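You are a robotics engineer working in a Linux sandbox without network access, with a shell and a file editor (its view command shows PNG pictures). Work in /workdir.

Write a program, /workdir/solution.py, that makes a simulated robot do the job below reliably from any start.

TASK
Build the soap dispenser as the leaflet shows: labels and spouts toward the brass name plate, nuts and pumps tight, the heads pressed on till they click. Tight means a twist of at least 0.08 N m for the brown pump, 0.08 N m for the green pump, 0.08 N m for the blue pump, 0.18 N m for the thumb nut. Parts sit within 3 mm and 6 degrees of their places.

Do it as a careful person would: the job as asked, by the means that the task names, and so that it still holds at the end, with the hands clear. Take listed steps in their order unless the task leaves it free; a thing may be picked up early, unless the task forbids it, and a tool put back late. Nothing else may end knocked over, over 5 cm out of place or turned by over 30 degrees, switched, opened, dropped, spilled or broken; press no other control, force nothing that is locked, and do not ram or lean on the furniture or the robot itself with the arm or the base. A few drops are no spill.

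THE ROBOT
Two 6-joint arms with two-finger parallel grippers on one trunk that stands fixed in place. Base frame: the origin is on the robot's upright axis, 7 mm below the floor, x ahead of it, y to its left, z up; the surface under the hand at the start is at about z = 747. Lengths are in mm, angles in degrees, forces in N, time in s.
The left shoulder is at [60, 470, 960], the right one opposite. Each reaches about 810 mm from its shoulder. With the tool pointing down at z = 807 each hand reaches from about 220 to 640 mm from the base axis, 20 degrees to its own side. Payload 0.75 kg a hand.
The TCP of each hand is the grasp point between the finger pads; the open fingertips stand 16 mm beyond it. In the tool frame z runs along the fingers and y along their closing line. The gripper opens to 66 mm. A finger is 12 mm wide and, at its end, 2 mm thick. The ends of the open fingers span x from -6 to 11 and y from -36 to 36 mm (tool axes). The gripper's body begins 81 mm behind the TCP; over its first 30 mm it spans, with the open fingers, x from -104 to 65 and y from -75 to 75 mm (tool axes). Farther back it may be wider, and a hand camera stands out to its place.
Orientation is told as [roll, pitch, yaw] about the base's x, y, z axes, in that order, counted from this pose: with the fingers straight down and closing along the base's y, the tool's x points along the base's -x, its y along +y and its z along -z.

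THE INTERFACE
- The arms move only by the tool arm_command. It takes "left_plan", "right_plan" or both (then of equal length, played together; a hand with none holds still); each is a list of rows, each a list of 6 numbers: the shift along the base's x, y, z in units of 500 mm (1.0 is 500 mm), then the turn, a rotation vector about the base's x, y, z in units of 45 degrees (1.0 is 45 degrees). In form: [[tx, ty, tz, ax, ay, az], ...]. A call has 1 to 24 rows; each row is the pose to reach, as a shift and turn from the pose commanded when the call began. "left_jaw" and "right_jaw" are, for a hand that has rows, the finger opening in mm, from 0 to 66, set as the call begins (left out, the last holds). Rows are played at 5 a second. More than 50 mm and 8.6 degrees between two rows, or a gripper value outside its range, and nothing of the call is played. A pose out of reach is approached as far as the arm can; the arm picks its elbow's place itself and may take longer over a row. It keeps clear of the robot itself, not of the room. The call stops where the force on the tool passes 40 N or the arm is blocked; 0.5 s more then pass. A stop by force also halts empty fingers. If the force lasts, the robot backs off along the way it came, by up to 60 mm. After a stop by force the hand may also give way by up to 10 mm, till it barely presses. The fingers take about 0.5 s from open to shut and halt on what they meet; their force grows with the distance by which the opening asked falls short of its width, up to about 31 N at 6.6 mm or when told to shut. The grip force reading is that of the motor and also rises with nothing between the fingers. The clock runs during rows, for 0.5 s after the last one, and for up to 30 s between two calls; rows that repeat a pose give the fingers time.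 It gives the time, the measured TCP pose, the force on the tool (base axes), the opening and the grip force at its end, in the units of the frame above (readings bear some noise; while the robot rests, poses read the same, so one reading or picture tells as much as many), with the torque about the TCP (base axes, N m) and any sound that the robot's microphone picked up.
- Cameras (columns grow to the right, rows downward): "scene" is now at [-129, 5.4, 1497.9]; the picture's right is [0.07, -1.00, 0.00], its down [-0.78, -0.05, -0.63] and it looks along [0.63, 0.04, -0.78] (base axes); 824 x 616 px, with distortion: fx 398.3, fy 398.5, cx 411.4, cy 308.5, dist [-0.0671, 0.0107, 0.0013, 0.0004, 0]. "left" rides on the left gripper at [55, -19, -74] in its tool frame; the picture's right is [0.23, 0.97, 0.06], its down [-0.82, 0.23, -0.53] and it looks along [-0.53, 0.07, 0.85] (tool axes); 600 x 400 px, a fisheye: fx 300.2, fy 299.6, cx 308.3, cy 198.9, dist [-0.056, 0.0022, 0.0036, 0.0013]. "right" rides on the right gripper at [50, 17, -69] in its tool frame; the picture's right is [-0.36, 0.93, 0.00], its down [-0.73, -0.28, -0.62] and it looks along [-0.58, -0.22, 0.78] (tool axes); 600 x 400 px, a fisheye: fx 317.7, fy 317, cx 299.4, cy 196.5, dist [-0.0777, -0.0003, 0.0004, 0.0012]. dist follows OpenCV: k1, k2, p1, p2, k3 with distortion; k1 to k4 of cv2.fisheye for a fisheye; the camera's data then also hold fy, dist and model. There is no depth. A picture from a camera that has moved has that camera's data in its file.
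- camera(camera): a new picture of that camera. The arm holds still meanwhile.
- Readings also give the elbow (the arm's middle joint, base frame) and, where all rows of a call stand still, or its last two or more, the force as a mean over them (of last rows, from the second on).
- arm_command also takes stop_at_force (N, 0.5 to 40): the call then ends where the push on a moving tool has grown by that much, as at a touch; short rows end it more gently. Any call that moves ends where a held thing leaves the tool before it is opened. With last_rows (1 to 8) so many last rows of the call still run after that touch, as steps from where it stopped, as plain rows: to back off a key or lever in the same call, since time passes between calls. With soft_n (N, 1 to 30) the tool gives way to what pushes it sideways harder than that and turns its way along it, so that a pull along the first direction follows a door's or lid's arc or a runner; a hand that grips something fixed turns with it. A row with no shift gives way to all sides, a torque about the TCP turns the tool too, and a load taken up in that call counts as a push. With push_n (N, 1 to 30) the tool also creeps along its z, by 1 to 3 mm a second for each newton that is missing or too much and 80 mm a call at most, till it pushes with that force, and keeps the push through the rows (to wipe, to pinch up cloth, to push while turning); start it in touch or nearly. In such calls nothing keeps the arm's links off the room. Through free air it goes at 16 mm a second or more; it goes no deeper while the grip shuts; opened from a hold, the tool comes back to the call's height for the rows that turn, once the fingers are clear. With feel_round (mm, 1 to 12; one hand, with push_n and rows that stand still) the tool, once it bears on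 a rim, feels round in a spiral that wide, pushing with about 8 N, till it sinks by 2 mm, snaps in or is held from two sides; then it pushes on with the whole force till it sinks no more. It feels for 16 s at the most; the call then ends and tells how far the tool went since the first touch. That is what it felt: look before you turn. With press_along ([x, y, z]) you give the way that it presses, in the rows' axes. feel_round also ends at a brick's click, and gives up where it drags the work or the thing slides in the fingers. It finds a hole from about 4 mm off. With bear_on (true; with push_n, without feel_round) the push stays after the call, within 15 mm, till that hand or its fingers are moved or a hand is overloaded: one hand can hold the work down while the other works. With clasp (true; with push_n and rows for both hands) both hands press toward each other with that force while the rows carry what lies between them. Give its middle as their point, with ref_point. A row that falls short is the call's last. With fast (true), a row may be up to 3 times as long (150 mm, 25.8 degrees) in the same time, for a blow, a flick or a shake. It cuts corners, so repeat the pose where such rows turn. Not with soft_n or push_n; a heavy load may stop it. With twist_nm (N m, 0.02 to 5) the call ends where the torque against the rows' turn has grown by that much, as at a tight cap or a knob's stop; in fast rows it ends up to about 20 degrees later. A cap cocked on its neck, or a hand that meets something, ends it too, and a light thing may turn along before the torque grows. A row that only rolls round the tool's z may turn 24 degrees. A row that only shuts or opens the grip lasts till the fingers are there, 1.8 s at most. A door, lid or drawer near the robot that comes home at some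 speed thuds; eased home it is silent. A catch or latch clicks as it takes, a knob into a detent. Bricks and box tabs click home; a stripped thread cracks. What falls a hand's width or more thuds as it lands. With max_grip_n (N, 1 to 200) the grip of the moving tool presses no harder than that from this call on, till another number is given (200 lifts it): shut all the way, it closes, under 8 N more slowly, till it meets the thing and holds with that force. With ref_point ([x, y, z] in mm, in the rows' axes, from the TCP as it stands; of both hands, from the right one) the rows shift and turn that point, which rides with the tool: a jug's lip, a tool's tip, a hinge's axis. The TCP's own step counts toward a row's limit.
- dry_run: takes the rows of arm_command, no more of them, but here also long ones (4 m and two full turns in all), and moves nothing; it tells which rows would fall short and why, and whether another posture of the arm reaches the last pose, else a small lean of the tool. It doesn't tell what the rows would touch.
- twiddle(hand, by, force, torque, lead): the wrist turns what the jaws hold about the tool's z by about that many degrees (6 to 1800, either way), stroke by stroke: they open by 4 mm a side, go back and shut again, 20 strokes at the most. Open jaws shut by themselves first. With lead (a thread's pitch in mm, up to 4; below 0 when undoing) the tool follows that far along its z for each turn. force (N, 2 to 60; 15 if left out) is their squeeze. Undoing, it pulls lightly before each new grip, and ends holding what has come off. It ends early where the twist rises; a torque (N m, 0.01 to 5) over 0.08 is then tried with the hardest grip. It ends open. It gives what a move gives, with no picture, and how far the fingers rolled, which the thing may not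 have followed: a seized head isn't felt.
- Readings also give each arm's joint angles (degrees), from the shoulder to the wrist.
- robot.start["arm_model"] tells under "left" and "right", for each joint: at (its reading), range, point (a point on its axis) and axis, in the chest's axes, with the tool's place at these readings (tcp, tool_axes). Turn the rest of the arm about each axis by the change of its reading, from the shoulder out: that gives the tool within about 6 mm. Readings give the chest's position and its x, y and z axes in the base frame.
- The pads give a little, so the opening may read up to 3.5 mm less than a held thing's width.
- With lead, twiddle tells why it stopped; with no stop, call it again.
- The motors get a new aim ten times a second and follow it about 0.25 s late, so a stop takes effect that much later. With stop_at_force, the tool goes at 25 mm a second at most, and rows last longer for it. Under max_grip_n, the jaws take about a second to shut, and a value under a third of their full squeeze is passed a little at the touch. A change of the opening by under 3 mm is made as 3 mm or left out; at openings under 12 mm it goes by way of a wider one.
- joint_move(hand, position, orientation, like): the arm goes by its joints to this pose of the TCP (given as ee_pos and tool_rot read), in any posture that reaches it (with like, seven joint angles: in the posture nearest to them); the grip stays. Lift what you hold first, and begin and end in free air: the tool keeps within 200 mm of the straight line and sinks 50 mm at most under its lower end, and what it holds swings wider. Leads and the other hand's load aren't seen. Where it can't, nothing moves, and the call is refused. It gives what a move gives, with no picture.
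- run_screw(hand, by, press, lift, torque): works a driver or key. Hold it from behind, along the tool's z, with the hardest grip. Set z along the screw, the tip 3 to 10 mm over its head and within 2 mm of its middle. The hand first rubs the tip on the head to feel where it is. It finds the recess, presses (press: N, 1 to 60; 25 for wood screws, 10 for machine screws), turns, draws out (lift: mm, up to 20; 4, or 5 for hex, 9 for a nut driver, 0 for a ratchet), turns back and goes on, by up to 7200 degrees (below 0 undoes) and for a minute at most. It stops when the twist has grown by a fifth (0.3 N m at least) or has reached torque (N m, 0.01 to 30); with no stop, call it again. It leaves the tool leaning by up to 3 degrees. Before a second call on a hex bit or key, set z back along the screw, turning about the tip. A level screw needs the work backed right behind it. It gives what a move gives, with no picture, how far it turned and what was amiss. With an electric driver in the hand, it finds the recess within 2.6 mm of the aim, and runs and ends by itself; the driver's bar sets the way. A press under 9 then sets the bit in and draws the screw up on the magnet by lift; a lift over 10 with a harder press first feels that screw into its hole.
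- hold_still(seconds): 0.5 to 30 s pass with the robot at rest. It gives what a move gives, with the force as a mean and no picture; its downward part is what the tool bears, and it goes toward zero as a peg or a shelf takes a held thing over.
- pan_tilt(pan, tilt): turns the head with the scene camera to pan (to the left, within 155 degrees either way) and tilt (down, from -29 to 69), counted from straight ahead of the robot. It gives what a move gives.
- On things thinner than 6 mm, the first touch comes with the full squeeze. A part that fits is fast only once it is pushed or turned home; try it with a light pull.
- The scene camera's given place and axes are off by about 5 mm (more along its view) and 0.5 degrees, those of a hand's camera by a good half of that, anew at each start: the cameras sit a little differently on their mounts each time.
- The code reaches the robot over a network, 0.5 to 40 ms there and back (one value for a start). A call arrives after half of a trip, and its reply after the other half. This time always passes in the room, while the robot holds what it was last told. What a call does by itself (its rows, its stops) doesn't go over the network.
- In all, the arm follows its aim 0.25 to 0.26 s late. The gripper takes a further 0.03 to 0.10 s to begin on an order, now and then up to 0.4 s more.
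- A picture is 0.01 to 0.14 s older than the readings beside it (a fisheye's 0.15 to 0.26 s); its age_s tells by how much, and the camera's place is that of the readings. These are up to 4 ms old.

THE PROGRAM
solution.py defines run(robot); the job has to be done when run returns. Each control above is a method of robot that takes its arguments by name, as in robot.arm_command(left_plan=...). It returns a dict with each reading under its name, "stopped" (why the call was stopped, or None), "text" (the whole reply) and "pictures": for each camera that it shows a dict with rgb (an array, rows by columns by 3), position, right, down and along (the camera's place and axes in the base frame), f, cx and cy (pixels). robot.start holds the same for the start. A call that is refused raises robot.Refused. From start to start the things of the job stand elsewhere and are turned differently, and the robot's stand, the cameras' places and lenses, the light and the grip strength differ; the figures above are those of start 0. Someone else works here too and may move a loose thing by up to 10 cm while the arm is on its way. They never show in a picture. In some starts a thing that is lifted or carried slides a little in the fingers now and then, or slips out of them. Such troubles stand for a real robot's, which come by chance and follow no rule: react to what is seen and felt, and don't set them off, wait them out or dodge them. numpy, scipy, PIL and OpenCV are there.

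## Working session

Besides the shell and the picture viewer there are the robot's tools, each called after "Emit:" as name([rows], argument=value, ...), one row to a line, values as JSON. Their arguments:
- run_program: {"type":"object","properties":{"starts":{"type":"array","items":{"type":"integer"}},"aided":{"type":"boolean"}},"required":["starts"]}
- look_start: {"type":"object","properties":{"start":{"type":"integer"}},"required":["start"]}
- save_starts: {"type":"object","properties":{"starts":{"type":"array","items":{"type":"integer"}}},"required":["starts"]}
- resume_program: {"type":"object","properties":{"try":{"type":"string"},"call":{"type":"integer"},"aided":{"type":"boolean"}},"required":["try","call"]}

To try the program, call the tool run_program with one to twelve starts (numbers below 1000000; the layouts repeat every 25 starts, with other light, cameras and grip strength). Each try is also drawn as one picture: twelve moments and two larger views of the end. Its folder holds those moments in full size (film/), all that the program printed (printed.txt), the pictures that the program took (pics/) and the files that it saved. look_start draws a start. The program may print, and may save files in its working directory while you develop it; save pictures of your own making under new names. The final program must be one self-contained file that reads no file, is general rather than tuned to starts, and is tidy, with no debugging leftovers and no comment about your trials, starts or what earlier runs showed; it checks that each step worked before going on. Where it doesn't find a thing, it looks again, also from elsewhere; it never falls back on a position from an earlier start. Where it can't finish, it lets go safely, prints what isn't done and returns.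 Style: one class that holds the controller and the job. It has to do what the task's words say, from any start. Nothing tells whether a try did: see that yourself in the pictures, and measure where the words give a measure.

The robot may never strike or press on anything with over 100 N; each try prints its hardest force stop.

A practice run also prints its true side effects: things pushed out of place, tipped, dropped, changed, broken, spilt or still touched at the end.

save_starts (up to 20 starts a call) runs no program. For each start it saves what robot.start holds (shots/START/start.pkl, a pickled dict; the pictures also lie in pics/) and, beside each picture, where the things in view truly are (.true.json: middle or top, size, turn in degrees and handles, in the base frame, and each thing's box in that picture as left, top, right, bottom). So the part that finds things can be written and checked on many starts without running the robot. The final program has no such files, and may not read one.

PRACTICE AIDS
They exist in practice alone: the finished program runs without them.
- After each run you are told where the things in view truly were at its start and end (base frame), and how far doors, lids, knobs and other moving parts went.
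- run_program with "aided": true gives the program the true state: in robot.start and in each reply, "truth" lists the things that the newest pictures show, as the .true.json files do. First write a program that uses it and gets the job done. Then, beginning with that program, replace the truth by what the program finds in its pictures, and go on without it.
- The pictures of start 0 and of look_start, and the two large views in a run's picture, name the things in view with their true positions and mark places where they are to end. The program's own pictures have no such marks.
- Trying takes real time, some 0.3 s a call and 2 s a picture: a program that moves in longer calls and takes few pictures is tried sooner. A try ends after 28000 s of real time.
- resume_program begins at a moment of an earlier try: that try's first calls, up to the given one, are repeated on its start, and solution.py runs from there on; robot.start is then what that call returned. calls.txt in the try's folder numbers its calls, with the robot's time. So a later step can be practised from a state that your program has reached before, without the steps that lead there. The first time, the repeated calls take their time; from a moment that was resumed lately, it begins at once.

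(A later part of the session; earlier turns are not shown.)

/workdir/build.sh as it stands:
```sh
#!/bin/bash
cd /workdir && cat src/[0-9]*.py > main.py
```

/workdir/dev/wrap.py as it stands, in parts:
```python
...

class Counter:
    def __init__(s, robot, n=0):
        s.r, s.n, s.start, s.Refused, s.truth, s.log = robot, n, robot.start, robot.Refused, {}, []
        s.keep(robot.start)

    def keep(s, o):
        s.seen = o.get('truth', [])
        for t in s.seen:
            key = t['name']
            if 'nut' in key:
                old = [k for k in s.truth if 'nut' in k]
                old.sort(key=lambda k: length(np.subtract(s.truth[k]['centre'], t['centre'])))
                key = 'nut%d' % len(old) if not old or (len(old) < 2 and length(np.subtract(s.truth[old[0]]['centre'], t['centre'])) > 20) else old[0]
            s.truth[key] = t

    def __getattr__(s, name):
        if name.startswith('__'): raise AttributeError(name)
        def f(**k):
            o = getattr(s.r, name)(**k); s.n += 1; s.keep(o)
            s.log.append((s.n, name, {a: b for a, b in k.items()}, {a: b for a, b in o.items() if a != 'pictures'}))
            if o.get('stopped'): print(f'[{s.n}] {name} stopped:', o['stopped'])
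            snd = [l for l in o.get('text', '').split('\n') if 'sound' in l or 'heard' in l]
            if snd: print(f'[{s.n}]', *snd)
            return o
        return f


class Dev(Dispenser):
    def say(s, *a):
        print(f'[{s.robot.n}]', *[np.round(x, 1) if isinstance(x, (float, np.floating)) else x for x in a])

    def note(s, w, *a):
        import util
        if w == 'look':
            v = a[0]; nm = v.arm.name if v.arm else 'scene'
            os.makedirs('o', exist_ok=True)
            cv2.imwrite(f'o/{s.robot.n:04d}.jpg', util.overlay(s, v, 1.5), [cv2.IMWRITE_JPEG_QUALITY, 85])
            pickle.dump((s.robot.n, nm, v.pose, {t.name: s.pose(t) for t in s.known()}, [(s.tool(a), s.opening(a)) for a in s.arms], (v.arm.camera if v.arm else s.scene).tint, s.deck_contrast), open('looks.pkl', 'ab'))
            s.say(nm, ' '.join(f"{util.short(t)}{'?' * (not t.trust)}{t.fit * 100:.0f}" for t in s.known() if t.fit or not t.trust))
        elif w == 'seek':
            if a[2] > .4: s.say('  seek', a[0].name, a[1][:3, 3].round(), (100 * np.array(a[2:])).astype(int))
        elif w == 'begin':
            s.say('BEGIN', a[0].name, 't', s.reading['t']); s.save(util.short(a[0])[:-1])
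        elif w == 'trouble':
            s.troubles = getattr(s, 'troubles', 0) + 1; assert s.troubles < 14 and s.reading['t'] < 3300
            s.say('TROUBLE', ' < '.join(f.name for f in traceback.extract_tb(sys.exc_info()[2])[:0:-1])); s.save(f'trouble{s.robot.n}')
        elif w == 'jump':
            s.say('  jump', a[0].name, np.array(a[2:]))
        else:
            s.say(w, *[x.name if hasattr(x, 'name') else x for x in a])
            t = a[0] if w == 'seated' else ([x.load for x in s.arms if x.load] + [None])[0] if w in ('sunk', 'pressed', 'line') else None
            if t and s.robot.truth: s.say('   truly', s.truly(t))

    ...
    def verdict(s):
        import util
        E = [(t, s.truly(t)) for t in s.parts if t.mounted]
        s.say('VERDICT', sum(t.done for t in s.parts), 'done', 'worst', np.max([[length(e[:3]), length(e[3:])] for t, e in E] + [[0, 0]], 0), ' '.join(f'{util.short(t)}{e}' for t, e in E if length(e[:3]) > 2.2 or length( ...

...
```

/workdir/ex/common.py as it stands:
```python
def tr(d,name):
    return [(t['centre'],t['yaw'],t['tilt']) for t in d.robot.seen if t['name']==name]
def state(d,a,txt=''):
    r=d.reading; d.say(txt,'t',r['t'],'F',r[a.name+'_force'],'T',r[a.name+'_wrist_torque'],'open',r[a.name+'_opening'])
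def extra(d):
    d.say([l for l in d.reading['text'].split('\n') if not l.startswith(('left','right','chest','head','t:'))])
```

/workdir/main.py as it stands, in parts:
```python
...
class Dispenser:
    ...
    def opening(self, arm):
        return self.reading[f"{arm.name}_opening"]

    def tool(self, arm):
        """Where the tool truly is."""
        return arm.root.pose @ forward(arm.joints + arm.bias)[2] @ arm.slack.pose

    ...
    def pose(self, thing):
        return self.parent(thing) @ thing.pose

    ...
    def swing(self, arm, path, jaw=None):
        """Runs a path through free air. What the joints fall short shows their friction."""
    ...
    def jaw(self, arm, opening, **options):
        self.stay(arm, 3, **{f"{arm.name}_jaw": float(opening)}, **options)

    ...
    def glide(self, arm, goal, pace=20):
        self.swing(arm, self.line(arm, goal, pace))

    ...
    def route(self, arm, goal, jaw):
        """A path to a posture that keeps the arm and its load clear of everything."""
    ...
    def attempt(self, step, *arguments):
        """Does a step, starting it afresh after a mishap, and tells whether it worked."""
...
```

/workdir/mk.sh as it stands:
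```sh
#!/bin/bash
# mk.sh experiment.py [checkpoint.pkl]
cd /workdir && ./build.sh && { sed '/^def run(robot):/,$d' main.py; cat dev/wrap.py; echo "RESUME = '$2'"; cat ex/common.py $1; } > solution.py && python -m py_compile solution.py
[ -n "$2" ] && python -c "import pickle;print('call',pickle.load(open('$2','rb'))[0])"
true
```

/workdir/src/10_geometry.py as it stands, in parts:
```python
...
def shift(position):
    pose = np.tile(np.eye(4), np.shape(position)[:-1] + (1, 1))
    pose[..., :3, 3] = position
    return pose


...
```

```bash
cd /workdir; ./build.sh; diff <(cat /tmp/src_044/*) main.py | grep -c '^[<>]'; export OMP_NUM_THREADS=1 OPENBLAS_NUM_THREADS=1; python dev/dry.py 0 3 | cut -c1-200; cat dev/t44.py dev/t45.py | head -60; cat ex/e13.py
```

```text
89
3 OK cpu 18 moves 19 rows 3366 site-116[ 30 165]2.9 base:l0.7 site116[-45  30]1.8 base:l1.1 site-116[0 0]0.2 rB:l1.0 gB:l0.6 bB:l0.8 bar:l2.2 1N:l1.6 2N:r3.1 2N:l2.8 rP:r4.8 rP:l3.8 gP:l4.1 bP:r5.7 bP
from util import *
# collect close nut pictures (held or not) with the filter's pose
S=[]
for r in sorted(glob.glob('/workdir/runs/043_start*')+glob.glob('/workdir/runs/039_start*')):
    r=os.path.basename(r); f=open(f'/workdir/runs/{r}/looks.pkl','rb'); L=[]
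    while f.peek(1): L.append(pickle.load(f))
    G=looks(r); log={l[0]:l[3] for l in pickle.load(open(f'/workdir/runs/{r}/log.pkl','rb')) if l[1]=='camera'}
    for l in L:
        if l[1]=='scene': continue
        for n,P in l[3].items():
            tool,op=l[4][l[1]=='right']
            if 'nut' in n and length(P[:3,3]-tool[:3,3])<50:
                S.append((r,l[0],n,op<28))
pickle.dump(S,open('nuts.pkl','wb')); print(len(S),sum(s[3] for s in S))
from scipy.optimize import minimize
out=circle(72); res=[]; last=None
for r,n,name,held in S:
    if (r,name,held)==last: continue
    last=(r,name,held); v=looks(r)[n](); P=v.things[name]; scr=v.screens(name); eye=carry(invert(P),v.pose[:3,3])
    def ring(P,rad,z,m):
        p=carry(P,out[m]*rad+Z*z); px=project(v,p); nn=unit(project(v,carry(P,out[m]*(rad+.1)+Z*z))-px)
        c=sample(v.image,np.stack([px+.6*nn,px-.6*nn],1)); return np.sqrt(length(c[:,0]-c[:,1])+1).mean()
    m1=~hidden(scr,v.pose[:3,3],carry(P,out*11.7+16*Z)); m2=(out@unit(eye*(1,1,0))>.3)&~hidden(scr,v.pose[:3,3],carry(P,out*13+14*Z))
    if m2.sum()<10: continue
    best=max(((ring(shift((x,y,0))@P,rad,16,m1),x,y,rad) for x in np.arange(-1,1.1,.25) for y in np.arange(-1,1.1,.25) for rad in np.arange(10.8,12.5,.15)))
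    Q=shift((best[1],best[2],0))@P
    z=max((ring(Q,13,z,m2),z) for z in np.arange(12,15.3,.1))
    res.append([held,*best,z[1],slant(unit(eye-16*Z))])
res=np.array(res)
for h in (0,1):
    R=res[res[:,0]==h]; print(len(R),np.percentile(R,[16,50,84],axis=0))
R=res[res[:,-1]>36]; print(len(R),np.percentile(R,[16,50,84],axis=0))
from util import *
# held-part frames over the seat, with truth: cache
def centre(kind,P):
    return carry(P,{'pump':-31*Z,'bottle':61*Z,'head':np.array([0,-11.5,10.]),'nut':8*Z,'base':61*Z}[kind])
D=[]
for r in sorted(glob.glob('/workdir/runs/043_start*')+glob.glob('/workdir/runs/039_start*')):
    r=os.path.basename(r); f=open(f'/workdir/runs/{r}/looks.pkl','rb'); L=[]
    while f.peek(1): L.append(pickle.load(f))
    G=looks(r); log={l[0]:l[3] for l in pickle.load(open(f'/workdir/runs/{r}/log.pkl','rb')) if l[1]=='camera'}; last={}; cnt={}
    for l in L:
        T=log[l[0]].get('truth',[])
        for t in T: last[t['name']]=t
        if l[1]=='scene': continue
        tool,op=l[4][l[1]=='right']
        for n,P in l[3].items():
            k=kind_of(n)
            if k not in('nut','head','pump') or length(P[:3,3]-tool[:3,3])>35 or op>{'nut':27,'head':26,'pump':33}[k]: continue
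            loc=invert(l[3]['base'])@P; h=loc[2,3]-{'nut':113.5+8.5,'head':146+10.5,'pump':120+14}[k]
            if abs(loc[1,3])>8 or not 1.5<h<30 or slant(P[:3,2])>10: continue
            c=[t for t in T if kind_of(t['name'])==k and (k=='nut' or t['name'][:4]==n[:4])]
            if not c: continue
            t=min(c,key=lambda t:length(t['centre']-centre(k,P)))
            if t['tilt']>2 or cnt.get(n,0)>2: continue
            cnt[n]=cnt.get(n,0)+1
            E=[centre(kind_of(m),l[3][m])-u['centre'] for m in l[3] for u in last.values() if kind_of(m) in('base','bottle') and m in u['name']]
            true=shift(t['centre']+np.mean(E,0)-centre(k,P))@P
            v=G[l[0]](); scr=v.screens(n)
            D.append((r,l[0],n,Record(image=v.image.astype(np.float16),focal=v.focal,centre=v.centre,lens=v.lens,fisheye=True,pose=v.pose),P,true,tool,scr,l[5],l[6] if len(l)>6 else np.array([-0.059,0.189,-0.971])))
def experiment(d):
    t=d.stand; home=t.pose
    for G in (t.grips[26:],t.grips[:26]):
        m=d.plan(t,home[None],G); a=m.arm; d.say(m.cost,m.grip.width,m.grip.pose[:3,3],slant(-m.grip.pose[:3,2]))
        d.pick(t,m); state(d,a); d.look(a); d.say(tr(d,'pump stand'),gap(t.pose,invert(m.grip.pose)))
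        d.put_down(t,m); d.say(tr(d,'pump stand'))
    t=d.pumps[1]
    for w,z in ((4,-88),(8,32)):
        G=[g for g in t.grips if g.width==w and abs(carry(g.pose,[3.5,0,11])[2]-z)<1]
        m=d.plan(t,(shift((-25,0,0))@t.pose)[None],G); a=m.arm; d.say(m.cost,m.grip.width,m.grip.pose[:3,3],slant(-m.grip.pose[:3,2]))
        d.pick(t,m); state(d,a); d.look(a); d.say(tr(d,'green pump'),gap(t.pose,invert(m.grip.pose)))
        d.put_down(t,m); d.say(tr(d,'green pump'))
```

```bash
cd /workdir && sed -i "s/assert s.troubles < 14 and s.reading\['t'\] < 3300/assert s.troubles < LIMITS[0] and s.reading['t'] < LIMITS[1]/; s/^class Counter:/LIMITS = [14, 3300]\n\n\nclass Counter:/" dev/wrap.py && cat > ex/drops.py <<'E'
# practice only: every part is let fall once on its first carry, to exercise the recovery
LIMITS[:] = [70, 6000]
def let_fall(d, arm):
    t = arm.load; d.dropped.append(t.name); d.say('DROP', t.name, d.pose(t)[:3, 3])
    d.jaw(arm, d.opening(arm) + 9); d.jaw(arm, 0)
    if d.opening(arm) > 4.5:
        d.jaw(arm, 66); d.glide(arm, shift(35 * Z) @ d.tool(arm)); d.jaw(arm, 0)
    raise RuntimeError('practice drop')
_pick, _route = Dev.pick, Dev.follow_route
def pick(d, t, move):
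    _pick(d, t, move)
    if t is d.current and t.name not in d.dropped and d.dice.random() < .65: let_fall(d, move.arm)
def follow_route(d, arm, goal, jaw):
    t = arm.load
    if t is not None and t is d.current and t.name not in d.dropped:
        path = d.route(arm, goal, 0); arm.haven = None
        d.swing(arm, path[:max(1, min(16, int(len(path) * d.dice.uniform(.25, .7))))]); let_fall(d, arm)
    _route(d, arm, goal, jaw)
Dev.pick, Dev.follow_route = pick, follow_route
def experiment(d):
    if not hasattr(d, 'dropped'):
        d.dropped, d.dice = [], np.random.default_rng(int(abs(d.reading['left_ee_pos'][0]) * 10 + abs(d.reading['left_force'][0]) * 1000))
        d.attempt(d.survey); d.attempt(d.place_base)
        d.dropped = [t.name for t in d.bottles if d.dice.random() < .5]
    for p in d.parts[[q is d.current for q in d.parts].index(True) if d.current else 0:]:
        if p.done or (p.support and not p.support.done) or (p.kind == 'nut' and not d.bar.done): continue
        d.note('begin', p); t0 = d.reading['t']
        ok = d.attempt(d.install, p); d.say('RESULT', p.name, 'ok' if ok and p.done else 'FAIL', int(d.reading['t'] - t0))
        if not ok: d.attempt(d.recover)
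    for step in (d.recover, d.overview, d.restore_stand, d.overview): d.attempt(step)
    d.verdict()
E
./mk.sh ex/drops.py; cp -r src /tmp/src_045
```

```text
(no output)
```

Emit:
run_program(starts=[100,101,103,107,109,113,115,118,120,124], aided=true)

```text
start 100: the program ran to its end; ended at 1938 s after 1113 calls; force stops 0; side effects: none; picture: runs/045_start100/film.png
truly, at the start (base frame, mm): dispenser base middle [348.0, 108.0, 808.0], turned -5.0 degrees; brown bottle middle [417.0, 459.0, 808.0], turned 147.0 degrees; green bottle middle [421.0, 290.0, 808.0], turned -147.0 degrees; blue bottle middle [572.0, 447.0, 808.0], turned -36.0 degrees; lock bar middle [282.0, 335.0, 764.0], turned 100.0 degrees; brown pump middle [465.0, -198.0, 763.0], turned -68.0 degrees; brown pump head middle [305.0, -47.0, 757.0], turned -154.0 degrees; green pump middle [419.0, -451.0, 763.0], turned -59.0 degrees; green pump head middle [502.0, -112.0, 757.0], turned 89.0 degrees; blue pump middle [446.0, 5.0, 763.0], turned -32.0 degrees; blue pump head middle [374.0, -153.0, 757.0], turned -75.0 degrees; thumb nut middle [256.0, -210.0, 755.0], turned -4.0 degrees; thumb nut middle [597.0, -96.0, 755.0], turned -38.0 degrees; bar rest middle [284.0, 331.0, 754.0], turned -79.0 degrees; pump stand middle [560.0, -246.0, 802.0], turned -70.0 degrees; leaflet middle [654.0, 155.0, 879.0], turned -82.0 degrees
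truly, at the end (base frame, mm): dispenser base middle [348.0, 108.0, 808.0], turned -5.0 degrees; brown bottle middle [286.0, 113.0, 820.0], turned -7.0 degrees; green bottle middle [348.0, 108.0, 820.0], turned -6.0 degrees; blue bottle middle [410.0, 103.0, 820.0], turned -6.0 degrees; lock bar middle [311.0, 234.0, 769.0], turned 137.0 degrees; brown pump middle [286.0, 113.0, 836.0], turned -78.0 degrees; brown pump head middle [286.0, 102.0, 903.0], turned -4.0 degrees; green pump middle [348.0, 108.0, 836.0], turned -100.0 degrees; green pump head middle [347.0, 96.0, 903.0], turned -4.0 degrees; blue pump middle [410.0, 103.0, 836.0], turned 85.0 degrees; blue pump head middle [409.0, 91.0, 903.0], turned -4.0 degrees; thumb nut middle [256.0, -210.0, 755.0], turned -4.0 degrees; thumb nut middle [347.0, -256.0, 755.0], turned 114.0 degrees; bar rest middle [284.0, 331.0, 754.0], turned -79.0 degrees

start 101: the program ran to its end; ended at 3222 s after 1563 calls; force stops 0; side effects: ds plate on the floor; picture: runs/045_start101/film.png
truly, at the start (base frame, mm): dispenser base middle [466.0, 64.0, 806.0], turned -70.0 degrees; brown bottle middle [481.0, 271.0, 806.0], turned 21.0 degrees; green bottle middle [567.0, 325.0, 806.0], turned -4.0 degrees; blue bottle middle [404.0, 238.0, 806.0], turned -84.0 degrees; lock bar middle [429.0, 439.0, 762.0], turned -128.0 degrees; brown pump middle [387.0, -229.0, 761.0], turned -54.0 degrees; brown pump head middle [568.0, -76.0, 755.0], turned -70.0 degrees; green pump middle [674.0, -150.0, 760.0], turned -59.0 degrees; green pump head middle [568.0, 152.0, 755.0], turned -30.0 degrees; blue pump middle [487.0, -336.0, 761.0], turned -50.0 degrees; blue pump head middle [671.0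, 77.0, 755.0], turned -10.0 degrees; thumb nut middle [601.0, 67.0, 753.0], turned -65.0 degrees; thumb nut middle [325.0, 10.0, 753.0], turned -88.0 degrees; pump stand middle [616.0, -226.0, 800.0], turned -88.0 degrees; bar rest middle [425.0, 436.0, 752.0], turned -114.0 degrees
truly, at the end (base frame, mm): dispenser base middle [359.0, 32.0, 806.0], turned -64.0 degrees; brown bottle middle [332.0, 87.0, 818.0], turned -64.0 degrees; green bottle middle [359.0, 32.0, 818.0], turned -64.0 degrees; blue bottle middle [387.0, -23.0, 818.0], turned -66.0 degrees; lock bar middle [264.0, -83.0, 38.0], turned -58.0 degrees; brown pump middle [332.0, 87.0, 834.0], turned 150.0 degrees; brown pump head middle [321.0, 82.0, 901.0], turned -65.0 degrees; green pump middle [359.0, 32.0, 834.0], turned 122.0 degrees; green pump head middle [349.0, 27.0, 901.0], turned -65.0 degrees; blue pump middle [387.0, -23.0, 834.0], turned 82.0 degrees; blue pump head middle [671.0, 77.0, 755.0], turned -10.0 degrees; thumb nut middle [604.0, 67.0, 753.0], turned -66.0 degrees; thumb nut middle [469.0, -211.0, 753.0], turned -170.0 degrees; bar rest middle [433.0, 483.0, 752.0], turned -107.0 degrees

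start 103: the program ran to its end; ended at 1590 s after 918 calls; force stops 0; side effects: none; picture: runs/045_start103/film.png
truly, at the start (base frame, mm): dispenser base middle [519.0, 157.0, 792.0], turned -46.0 degrees; brown bottle middle [613.0, 536.0, 792.0], turned -20.0 degrees; green bottle middle [311.0, 187.0, 792.0], turned -31.0 degrees; blue bottle middle [364.0, 338.0, 792.0], turned -178.0 degrees; lock bar middle [281.0, 422.0, 748.0], turned 86.0 degrees; brown pump middle [415.0, -75.0, 747.0], turned -147.0 degrees; brown pump head middle [358.0, -180.0, 741.0], turned 175.0 degrees; green pump middle [351.0, 39.0, 747.0], turned -152.0 degrees; green pump head middle [289.0, -70.0, 741.0], turned 157.0 degrees; blue pump middle [602.0, -246.0, 747.0], turned 154.0 degrees; blue pump head middle [320.0, -287.0, 741.0], turned 40.0 degrees; thumb nut middle [518.0, -378.0, 739.0], turned -156.0 degrees; thumb nut middle [300.0, 102.0, 739.0], turned -160.0 degrees; pump stand middle [538.0, -111.0, 786.0], turned -117.0 degrees; bar rest middle [283.0, 416.0, 738.0], turned -87.0 degrees
truly, at the end (base frame, mm): dispenser base middle [465.0, 250.0, 792.0], turned -79.0 degrees; brown bottle middle [453.0, 311.0, 804.0], turned -81.0 degrees; green bottle middle [465.0, 251.0, 804.0], turned -81.0 degrees; blue bottle middle [476.0, 189.0, 804.0], turned -81.0 degrees; lock bar middle [374.0, 360.0, 734.0], turned 77.0 degrees; brown pump middle [453.0, 311.0, 821.0], turned 38.0 degrees; brown pump head middle [442.0, 309.0, 887.0], turned -79.0 degrees; green pump middle [465.0, 251.0, 821.0], turned 90.0 degrees; green pump head middle [453.0, 248.0, 887.0], turned -78.0 degrees; blue pump middle [476.0, 189.0, 821.0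], turned 115.0 degrees; blue pump head middle [465.0, 187.0, 887.0], turned -79.0 degrees; thumb nut middle [518.0, -378.0, 739.0], turned -156.0 degrees; thumb nut middle [300.0, 102.0, 739.0], turned -160.0 degrees; bar rest middle [283.0, 416.0, 738.0], turned -87.0 degrees

start 107: the program ran to its end; ended at 4735 s after 2268 calls; force stops 0; side effects: ds pump brown on the floor; picture: runs/045_start107/film.png
truly, at the start (base frame, mm): dispenser base middle [543.0, -98.0, 791.0], turned 120.0 degrees; brown bottle middle [291.0, -90.0, 791.0], turned -151.0 degrees; green bottle middle [584.0, 334.0, 791.0], turned -74.0 degrees; blue bottle middle [486.0, 326.0, 791.0], turned 19.0 degrees; lock bar middle [302.0, 187.0, 747.0], turned 101.0 degrees; brown pump middle [273.0, -302.0, 746.0], turned 83.0 degrees; brown pump head middle [436.0, -288.0, 740.0], turned -137.0 degrees; green pump middle [501.0, -266.0, 746.0], turned 43.0 degrees; green pump head middle [391.0, -566.0, 740.0], turned -55.0 degrees; blue pump middle [315.0, -257.0, 746.0], turned -113.0 degrees; blue pump head middle [329.0, -532.0, 740.0], turned 90.0 degrees; thumb nut middle [370.0, -81.0, 738.0], turned 75.0 degrees; thumb nut middle [371.0, -242.0, 738.0], turned 6.0 degrees; pump stand middle [541.0, -446.0, 785.0], turned -39.0 degrees; bar rest middle [303.0, 182.0, 737.0], turned -77.0 degrees; leaflet middle [771.0, -153.0, 863.0], turned -92.0 degrees
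truly, at the end (base frame, mm): dispenser base middle [464.0, -156.0, 791.0], turned 122.0 degrees; brown bottle middle [497.0, -208.0, 803.0], turned 122.0 degrees; green bottle middle [465.0, -156.0, 803.0], turned 121.0 degrees; blue bottle middle [432.0, -103.0, 803.0], turned 120.0 degrees; lock bar middle [463.0, -156.0, 841.0], turned -58.0 degrees; brown pump head middle [436.0, -288.0, 740.0], turned -137.0 degrees; green pump middle [465.0, -156.0, 820.0], turned 60.0 degrees; green pump head middle [475.0, -150.0, 887.0], turned 122.0 degrees; blue pump middle [432.0, -103.0, 820.0], turned 118.0 degrees; blue pump head middle [442.0, -97.0, 886.0], turned 121.0 degrees; thumb nut middle [403.0, -57.0, 852.0], turned -8.0 degrees; thumb nut middle [526.0, -255.0, 852.0], turned 10.0 degrees; pump stand middle [544.0, -449.0, 785.0], turned -39.0 degrees; coffee spoon middle [256.0, 782.0, 747.0], turned -86.0 degrees; green tea carton middle [370.0, 815.0, 764.0], turned -82.0 degrees; spoon rest middle [255.0, 808.0, 739.0], turned -86.0 degrees

start 109: the program ran to its end; ended at 2040 s after 1147 calls; force stops 0; side effects: none; picture: runs/045_start109/film.png
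truly, at the start (base frame, mm): dispenser base middle [459.0, 173.0, 806.0], turned 160.0 degrees; brown bottle middle [530.0, 461.0, 806.0], turned 79.0 degrees; green bottle middle [373.0, 319.0, 806.0], turned 58.0 degrees; blue bottle middle [469.0, 302.0, 806.0], turned 97.0 degrees; lock bar middle [277.0, 366.0, 762.0], turned 80.0 degrees; brown pump middle [344.0, 89.0, 761.0], turned -59.0 degrees; brown pump head middle [263.0, -306.0, 755.0], turned -68.0 degrees; green pump middle [447.0, -381.0, 761.0], turned -81.0 degrees; green pump head middle [309.0, -15.0, 755.0], turned 52.0 degrees; blue pump middle [549.0, 22.0, 761.0], turned -146.0 degrees; blue pump head middle [297.0, -98.0, 755.0], turned -127.0 degrees; thumb nut middle [404.0, -70.0, 753.0], turned 137.0 degrees; thumb nut middle [230.0, 161.0, 753.0], turned 24.0 degrees; bar rest middle [281.0, 368.0, 752.0], turned -104.0 degrees; pump stand middle [544.0, -248.0, 800.0], turned -34.0 degrees; leaflet middle [763.0, 160.0, 878.0], turned -96.0 degrees
truly, at the end (base frame, mm): dispenser base middle [421.0, 187.0, 806.0], turned -167.0 degrees; brown bottle middle [481.0, 201.0, 818.0], turned -169.0 degrees; green bottle middle [421.0, 187.0, 818.0], turned -169.0 degrees; blue bottle middle [586.0, 470.0, 806.0], turned 155.0 degrees; lock bar middle [421.0, 186.0, 855.0], turned -167.0 degrees; brown pump middle [481.0, 201.0, 834.0], turned 105.0 degrees; brown pump head middle [478.0, 212.0, 901.0], turned -167.0 degrees; green pump middle [421.0, 187.0, 834.0], turned -140.0 degrees; green pump head middle [418.0, 198.0, 902.0], turned -165.0 degrees; blue pump middle [549.0, 22.0, 761.0], turned -146.0 degrees; blue pump head middle [297.0, -98.0, 755.0], turned -127.0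 degrees; thumb nut middle [308.0, 160.0, 866.0], turned -46.0 degrees; thumb nut middle [534.0, 213.0, 866.0], turned -43.0 degrees; bar rest middle [281.0, 369.0, 752.0], turned -104.0 degrees

start 113: the program ran to its end; ended at 3928 s after 2057 calls; force stops 0; side effects: ds head green is still touched; picture: runs/045_start113/film.png
truly, at the start (base frame, mm): dispenser base middle [460.0, 57.0, 810.0], turned 10.0 degrees; brown bottle middle [525.0, 184.0, 811.0], turned 177.0 degrees; green bottle middle [420.0, 382.0, 811.0], turned -120.0 degrees; blue bottle middle [523.0, 277.0, 811.0], turned -96.0 degrees; lock bar middle [289.0, 245.0, 767.0], turned -80.0 degrees; brown pump middle [729.0, -207.0, 766.0], turned 6.0 degrees; brown pump head middle [535.0, -380.0, 760.0], turned 127.0 degrees; green pump middle [692.0, -381.0, 766.0], turned 129.0 degrees; green pump head middle [308.0, -105.0, 760.0], turned -125.0 degrees; blue pump middle [578.0, -296.0, 766.0], turned -20.0 degrees; blue pump head middle [416.0, -254.0, 760.0], turned 89.0 degrees; thumb nut middle [333.0, -368.0, 758.0], turned 175.0 degrees; thumb nut middle [406.0, -113.0, 758.0], turned -115.0 degrees; bar rest middle [292.0, 246.0, 757.0], turned -91.0 degrees; pump stand middle [658.0, -226.0, 805.0], turned -51.0 degrees; leaflet middle [758.0, 167.0, 882.0], turned -71.0 degrees
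truly, at the end (base frame, mm): dispenser base middle [363.0, 66.0, 810.0], turned 31.0 degrees; brown bottle middle [310.0, 34.0, 823.0], turned -151.0 degrees; green bottle middle [363.0, 65.0, 823.0], turned 29.0 degrees; blue bottle middle [417.0, 97.0, 823.0], turned 28.0 degrees; lock bar middle [364.0, 67.0, 860.0], turned -149.0 degrees; brown pump middle [310.0, 34.0, 839.0], turned -134.0 degrees; brown pump head middle [315.0, 24.0, 906.0], turned 29.0 degrees; green pump middle [363.0, 65.0, 839.0], turned -129.0 degrees; blue pump middle [417.0, 97.0, 839.0], turned -74.0 degrees; blue pump head middle [423.0, 87.0, 906.0], turned 31.0 degrees; thumb nut middle [263.0, 7.0, 871.0], turned -69.0 degrees; thumb nut middle [463.0, 125.0, 871.0], turned -66.0 degrees; bar rest middle [292.0, 246.0, 757.0], turned -91.0 degrees

start 115: the program ran to its end; ended at 2529 s after 1535 calls; force stops 0; side effects: none; picture: runs/045_start115/film.png
truly, at the start (base frame, mm): dispenser base middle [521.0, -6.0, 801.0], turned 39.0 degrees; brown bottle middle [509.0, 308.0, 801.0], turned 26.0 degrees; green bottle middle [558.0, 166.0, 801.0], turned -127.0 degrees; blue bottle middle [624.0, 336.0, 801.0], turned -12.0 degrees; lock bar middle [331.0, 279.0, 757.0], turned -41.0 degrees; brown pump middle [609.0, -171.0, 756.0], turned -33.0 degrees; brown pump head middle [463.0, -314.0, 750.0], turned 38.0 degrees; green pump middle [406.0, -448.0, 756.0], turned -105.0 degrees; green pump head middle [377.0, -200.0, 750.0], turned 152.0 degrees; blue pump middle [648.0, -439.0, 755.0], turned -79.0 degrees; blue pump head middle [367.0, -350.0, 750.0], turned 72.0 degrees; thumb nut middle [585.0, -471.0, 748.0], turned -152.0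 degrees; thumb nut middle [305.0, 85.0, 748.0], turned 147.0 degrees; pump stand middle [611.0, -294.0, 795.0], turned -70.0 degrees; bar rest middle [333.0, 274.0, 747.0], turned -60.0 degrees
truly, at the end (base frame, mm): dispenser base middle [362.0, 47.0, 801.0], turned 33.0 degrees; brown bottle middle [311.0, 13.0, 813.0], turned 31.0 degrees; green bottle middle [362.0, 47.0, 813.0], turned 32.0 degrees; blue bottle middle [414.0, 81.0, 813.0], turned 32.0 degrees; lock bar middle [363.0, 47.0, 850.0], turned 33.0 degrees; brown pump middle [311.0, 13.0, 829.0], turned -125.0 degrees; brown pump head middle [317.0, 3.0, 896.0], turned 34.0 degrees; green pump middle [362.0, 47.0, 829.0], turned -83.0 degrees; green pump head middle [369.0, 37.0, 896.0], turned 33.0 degrees; blue pump middle [414.0, 81.0, 829.0], turned -170.0 degrees; blue pump head middle [421.0, 71.0, 897.0], turned 35.0 degrees; thumb nut middle [459.0, 111.0, 861.0], turned 114.0 degrees; thumb nut middle [266.0, -17.0, 861.0], turned -85.0 degrees; bar rest middle [334.0, 274.0, 747.0], turned -60.0 degrees

start 118: the program ran to its end; ended at 4589 s after 2409 calls; force stops 0; side effects: none; picture: runs/045_start118/film.png
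truly, at the start (base frame, mm): dispenser base middle [425.0, 1.0, 802.0], turned -101.0 degrees; brown bottle middle [307.0, -72.0, 803.0], turned 134.0 degrees; green bottle middle [449.0, 209.0, 803.0], turned -89.0 degrees; blue bottle middle [520.0, 191.0, 803.0], turned 147.0 degrees; lock bar middle [320.0, 217.0, 759.0], turned -105.0 degrees; brown pump middle [290.0, -457.0, 758.0], turned 52.0 degrees; brown pump head middle [320.0, -139.0, 752.0], turned 114.0 degrees; green pump middle [440.0, -565.0, 758.0], turned -142.0 degrees; green pump head middle [241.0, -51.0, 752.0], turned 172.0 degrees; blue pump middle [525.0, -376.0, 758.0], turned 36.0 degrees; blue pump head middle [378.0, -474.0, 752.0], turned -142.0 degrees; thumb nut middle [299.0, -295.0, 750.0], turned -8.0 degrees; thumb nut middle [616.0, -444.0, 750.0], turned 13.0 degrees; pump stand middle [487.0, -385.0, 797.0], turned -92.0 degrees; bar rest middle [320.0, 217.0, 749.0], turned -96.0 degrees
truly, at the end (base frame, mm): dispenser base middle [371.0, -113.0, 802.0], turned -74.0 degrees; brown bottle middle [354.0, -53.0, 815.0], turned -76.0 degrees; green bottle middle [371.0, -113.0, 815.0], turned -76.0 degrees; blue bottle middle [388.0, -172.0, 815.0], turned -76.0 degrees; lock bar middle [372.0, -111.0, 852.0], turned 106.0 degrees; brown pump middle [354.0, -53.0, 831.0], turned -158.0 degrees; brown pump head middle [473.0, -364.0, 752.0], turned 166.0 degrees; green pump middle [371.0, -113.0, 831.0], turned 32.0 degrees; green pump head middle [198.0, -43.0, 751.0], turned 86.0 degrees; blue pump middle [388.0, -172.0, 831.0], turned 5.0 degrees; blue pump head middle [377.0, -175.0, 898.0], turned -75.0 degrees; thumb nut middle [403.0, -224.0, 863.0], turned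 -144.0 degrees; thumb nut middle [339.0, -1.0, 863.0], turned 2.0 degrees; pump stand middle [488.0, -386.0, 797.0], turned -92.0 degrees; bar rest middle [320.0, 217.0, 749.0], turned -96.0 degrees; coffee spoon middle [258.0, 857.0, 758.0], turned -89.0 degrees

start 120: the program ran to its end; ended at 2309 s after 1209 calls; force stops 0; side effects: ds bottle blue on the floor; picture: runs/045_start120/film.png
truly, at the start (base frame, mm): dispenser base middle [418.0, 103.0, 798.0], turned -60.0 degrees; brown bottle middle [489.0, 168.0, 799.0], turned 39.0 degrees; green bottle middle [427.0, 406.0, 799.0], turned -28.0 degrees; blue bottle middle [243.0, 230.0, 799.0], turned -81.0 degrees; lock bar middle [281.0, 435.0, 755.0], turned 80.0 degrees; brown pump middle [385.0, -144.0, 754.0], turned -42.0 degrees; brown pump head middle [560.0, 142.0, 748.0], turned -148.0 degrees; green pump middle [516.0, -282.0, 754.0], turned -71.0 degrees; green pump head middle [273.0, 84.0, 748.0], turned -56.0 degrees; blue pump middle [382.0, -65.0, 754.0], turned 9.0 degrees; blue pump head middle [339.0, 20.0, 748.0], turned -171.0 degrees; thumb nut middle [469.0, -112.0, 746.0], turned 34.0 degrees; thumb nut middle [564.0, 67.0, 746.0], turned 155.0 degrees; pump stand middle [616.0, -109.0, 793.0], turned -80.0 degrees; bar rest middle [281.0, 440.0, 745.0], turned -110.0 degrees
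truly, at the end (base frame, mm): dispenser base middle [358.0, 158.0, 798.0], turned -74.0 degrees; brown bottle middle [341.0, 219.0, 811.0], turned -75.0 degrees; green bottle middle [358.0, 158.0, 811.0], turned -76.0 degrees; lock bar middle [358.0, 159.0, 848.0], turned -74.0 degrees; brown pump middle [341.0, 219.0, 827.0], turned 31.0 degrees; brown pump head middle [330.0, 215.0, 894.0], turned -74.0 degrees; green pump middle [358.0, 158.0, 827.0], turned -140.0 degrees; green pump head middle [347.0, 156.0, 894.0], turned -76.0 degrees; blue pump middle [382.0, -65.0, 754.0], turned 9.0 degrees; blue pump head middle [339.0, 20.0, 748.0], turned -171.0 degrees; thumb nut middle [389.0, 47.0, 859.0], turned -25.0 degrees; thumb nut middle [327.0, 270.0, 859.0], turned -8.0 degrees; bar rest middle [281.0, 440.0, 745.0], turned -110.0 degrees

start 124: the program ran to its end; ended at 1893 s after 1113 calls; force stops 0; side effects: none; picture: runs/045_start124/film.png
truly, at the start (base frame, mm): dispenser base middle [405.0, -22.0, 795.0], turned -154.0 degrees; brown bottle middle [561.0, 62.0, 796.0], turned -148.0 degrees; green bottle middle [572.0, 344.0, 796.0], turned 140.0 degrees; blue bottle middle [661.0, 164.0, 796.0], turned 174.0 degrees; lock bar middle [408.0, 216.0, 752.0], turned -65.0 degrees; brown pump middle [260.0, -245.0, 751.0], turned 91.0 degrees; brown pump head middle [401.0, -115.0, 745.0], turned 114.0 degrees; green pump middle [545.0, -371.0, 750.0], turned 71.0 degrees; green pump head middle [345.0, -470.0, 745.0], turned -1.0 degrees; blue pump middle [272.0, -354.0, 751.0], turned 152.0 degrees; blue pump head middle [452.0, -418.0, 745.0], turned 25.0 degrees; thumb nut middle [327.0, 163.0, 743.0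], turned -53.0 degrees; thumb nut middle [406.0, -297.0, 743.0], turned 47.0 degrees; bar rest middle [412.0, 216.0, 742.0], turned -82.0 degrees; pump stand middle [569.0, -314.0, 790.0], turned -91.0 degrees
truly, at the end (base frame, mm): dispenser base middle [373.0, -111.0, 795.0], turned 166.0 degrees; brown bottle middle [433.0, -126.0, 808.0], turned 164.0 degrees; green bottle middle [373.0, -111.0, 808.0], turned 165.0 degrees; blue bottle middle [313.0, -97.0, 808.0], turned 164.0 degrees; lock bar middle [373.0, -111.0, 845.0], turned -13.0 degrees; brown pump middle [433.0, -126.0, 824.0], turned -81.0 degrees; brown pump head middle [436.0, -115.0, 891.0], turned 166.0 degrees; green pump middle [373.0, -111.0, 824.0], turned 150.0 degrees; green pump head middle [376.0, -100.0, 891.0], turned 167.0 degrees; blue pump middle [313.0, -97.0, 824.0], turned 136.0 degrees; blue pump head middle [316.0, -85.0, 891.0], turned 166.0 degrees; thumb nut middle [376.0, 173.0, 743.0], turned 121.0 degrees; thumb nut middle [486.0, -139.0, 856.0], turned 143.0 degrees
```

```bash
cd /workdir; cat > ds <<'E'
#!/bin/bash
# ds run : results of drop practice
for d in $(ls -d runs/$1_start* | sort -V); do echo -n "$(basename $d): "; awk '/BEGIN/{n=0;dr=""} /^Trouble/{n++} /DROP/{dr="*"} /RESULT/{printf "%s%s%s:%s%s(%d) ", dr, substr($3,1,2), $4, ($5=="ok"?"":"FAIL"), $6, n} /Traceback/{printf "CRASH "}' $d/dev.txt; echo; done
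E
chmod +x ds; ./ds 045; ./sm 045 | grep -v 'practice drop' | cut -c1-130
```

```text
045_start100: brbottle:66(0) grbottle:50(0) *blbottle:203(5) *lobar:FAIL253(9) *brpump:161(1) *grpump:150(1) *blpump:152(1) *brhead:344(3) *grhead:167(1) *blhead:130(1) 
045_start101: brbottle:57(0) *grbottle:264(2) blbottle:51(0) *lobar:FAIL489(9) *brpump:280(1) *grpump:272(1) *blpump:235(1) *brhead:706(2) *grhead:282(1) blhead:FAIL91(9) 
045_start103: *brbottle:121(1) grbottle:43(0) blbottle:45(0) *lobar:FAIL109(9) *brpump:213(1) *grpump:178(1) *blpump:227(1) *brhead:166(1) *grhead:111(1) *blhead:203(1) 
045_start107: brbottle:53(0) grbottle:113(0) blbottle:57(0) *lobar:106(1) *finut:857(5) *senut:273(1) *brpump:FAIL2216(9) *grpump:211(1) *blpump:204(1) *grhead:134(1) *blhead:126(2) 
045_start109: brbottle:73(0) grbottle:50(0) *blbottle:FAIL254(9) *lobar:225(3) *finut:224(1) *senut:373(2) *brpump:154(1) *grpump:161(1) *brhead:148(1) *grhead:97(1) 
045_start113: *brbottle:87(1) grbottle:50(0) blbottle:49(0) *lobar:204(2) *finut:208(1) *senut:320(2) *brpump:211(2) *grpump:212(1) *blpump:193(1) *brhead:175(1) *grhead:FAIL1534(9) *blhead:317(1) 
045_start115: brbottle:68(0) grbottle:52(0) blbottle:48(0) *lobar:173(3) *finut:378(4) *senut:372(2) *brpump:253(2) *grpump:168(1) *blpump:180(1) *brhead:242(1) *grhead:164(1) *blhead:155(1) 
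045_start118: *brbottle:104(1) grbottle:85(0) blbottle:122(0) *lobar:186(2) *finut:209(1) *senut:210(1) *brpump:161(2) *grpump:149(1) *blpump:154(1) *brhead:FAIL1040(9) *grhead:FAIL1627(9) *blhead:97(1) 
045_start120: *brbottle:114(1) *grbottle:115(1) blbottle:FAIL252(9) *lobar:162(1) *finut:301(1) *senut:241(1) *brpump:206(1) *grpump:224(1) *brhead:286(1) *grhead:262(2) 
045_start124: brbottle:86(0) grbottle:96(0) *blbottle:129(1) *lobar:90(1) *finut:FAIL126(9) *senut:289(1) *brpump:174(1) *grpump:174(1) *blpump:147(1) *brhead:108(1) *grhead:143(1) *blhead:114(1) 
== 045_start100 [1113] VERDICT 9 done worst [1.24 2.41]  0
 1 [207] the left arm was stopped: stopped in row 5 (left hand): the held thing left the tool | swing<glide<pick<pick<fetch<mount<
 1 [214] the blue bottle isn't where it was | confirm<grasp<pick<pick<relay<set_aside<fetch<mount<install
 1 [275] the left arm was stopped: stopped in row 5 (left hand): the held thing left the tool | swing<glide<pick<pick<fetch<mount<
 1 [281] the left arm was stopped: stopped in row 5 (left hand): the held thing left the tool | swing<glide<settle<relay<put_down<
 8 [337] the lock bar can't be moved | set_aside<fetch<mount<install
 1 [700] the brown head isn't where it was | confirm<grasp<pick<pick<fetch<mount<install
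 1 [856] no grip brings the brown head to its place | fetch<mount<install
== 045_start101 [1563] VERDICT 8 done worst [1.5 2.21]  0
 1 [53] the right arm was stopped: stopped in row 3 (right hand): the held thing left the tool | swing<glide<pick<pick<relay<set_a
 1 [322] no grip brings the green bottle to its place | fetch<mount<install
 1 [478] the left arm was stopped: stopped in row 11 (left hand): the held thing left the tool | swing<follow_route<follow_route<t
 1 [600] the lock bar won't go in | mount<install
 1 [626] the left arm was stopped: stopped in row 11 (left hand): the held thing left the tool | swing<follow_route<follow_route<t
 1 [668] the lock bar isn't where it was | confirm<grasp<pull<set_aside<fetch<mount<install
 1 [687] the grip missed the lock bar | shut<grasp<pull<set_aside<fetch<mount<install
 1 [695] the lock bar isn't where it was | confirm<grasp<pull<set_aside<fetch<mount<install
 2 [711] the grip missed the lock bar | shut<grasp<pull<set_aside<fetch<mount<install
 1 [1225] no grip brings the brown head to its place | fetch<mount<install
 9 [1502] the blue head can't be moved | set_aside<fetch<mount<install
== 045_start103 [918] VERDICT 9 done worst [1.63 1.95]  0
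 1 [227] the lock bar isn't where it was | confirm<grasp<pull<set_aside<fetch<mount<install
 7 [230] the lock bar can't be moved | set_aside<fetch<mount<install
== 045_start107 [2268] VERDICT 10 done worst [1.57 1.96]  0
 1 [375] something has come in the way to the first nut | grasp<pull<set_aside<fetch<mount<install
 1 [453] no grip brings the first nut to its place | fetch<mount<install
 1 [512] the right hand has come down on something | swing<glide<settle<grasp<pick<pick<relay<set_aside<fetch<mount<install
 1 [574] the first nut isn't where it was | confirm<grasp<pull<set_aside<fetch<mount<install
 1 [1419] the brown pump is nowhere to be seen | find<set_aside<fetch<mount<install
 7 [1578] the brown pump can't be moved | set_aside<fetch<mount<install
 1 [2165] the blue head isn't where it was | confirm<grasp<pick<pick<fetch<mount<install
== 045_start109 [1147] VERDICT 9 done worst [1.66 2.47]  0
 8 [218] the blue bottle can't be moved | set_aside<fetch<mount<install
 1 [293] the lock bar can't be moved | set_aside<fetch<mount<install
 1 [302] the left hand has come down on something | swing<glide<settle<grasp<pick<pick<fetch<mount<install
 1 [570] the second nut isn't where it was | confirm<grasp<pick<pick<relay<set_aside<fetch<mount<install
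== 045_start113 [2057] VERDICT 11 done worst [ 1.75 178.44] rB:[ 0.05 -0.64 0.79 0. 178.44] 0
 1 [378] the lock bar has slid in the fingers | check_hold<line_up<mount<install
 1 [646] the left hand has come down on something | swing<glide<settle<grasp<pick<pick<fetch<mount<install
 1 [791] the right hand has come down on something | swing<trim<settle<grasp<pick<pick<fetch<mount<install
 8 [1358] the green head is nowhere to be seen | find<read_mark<fetch<mount<install
== 045_start115 [1535] VERDICT 12 done worst [1.3 2.87]  0
 1 [216] the left arm was stopped: stopped in row 4 (left hand): the held thing left the tool | swing<follow_route<travel<fetch<mo
 1 [271] the left arm was stopped: stopped in row 9 (left hand): the held thing left the tool | swing<follow_route<follow_route<tr
 1 [350] the first nut isn't where it was | confirm<grasp<pick<pick<fetch<mount<install
 1 [370] the left hand has come down on something | swing<glide<settle<grasp<pick<pick<fetch<mount<install
 1 [392] the first nut has slid in the fingers | check_hold<fetch<mount<install
 1 [550] the second nut isn't where it was | confirm<grasp<pick<pick<relay<set_aside<fetch<mount<install
 1 [732] the grip missed the brown pump | shut<grasp<pick<pick<fetch<mount<install
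== 045_start118 [2409] VERDICT 10 done worst [2.01 2.1 ]  0
 1 [422] the left arm was stopped: stopped in row 5 (left hand): the held thing left the tool | swing<glide<pick<pick<fetch<mount<
 1 [809] the right hand has come down on something | swing<glide<settle<grasp<pick<pick<fetch<mount<install
 8 [1184] no grip brings the brown head to its place | fetch<mount<install
 2 [1742] the green head is nowhere to be seen | find<read_mark<fetch<mount<install
 2 [1928] the green head is nowhere to be seen | find<set_aside<fetch<mount<install
 4 [2116] the green head is nowhere to be seen | find<read_mark<fetch<mount<install
== 045_start120 [1209] VERDICT 9 done worst [1.79 1.43]  0
 1 [226] the left arm was stopped: stopped in row 9 (left hand): the held thing left the tool | swing<follow_route<travel<fetch<mo
 8 [271] the blue bottle can't be moved | set_aside<fetch<mount<install
 1 [1085] the green head isn't where it was | confirm<grasp<pick<pick<fetch<mount<install
== 045_start124 [1113] VERDICT 11 done worst [1.86 2.93]  0
 1 [372] the first nut isn't where it was | confirm<grasp<pull<set_aside<fetch<mount<install
 7 [376] the first nut can't be moved | set_aside<fetch<mount<install
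```

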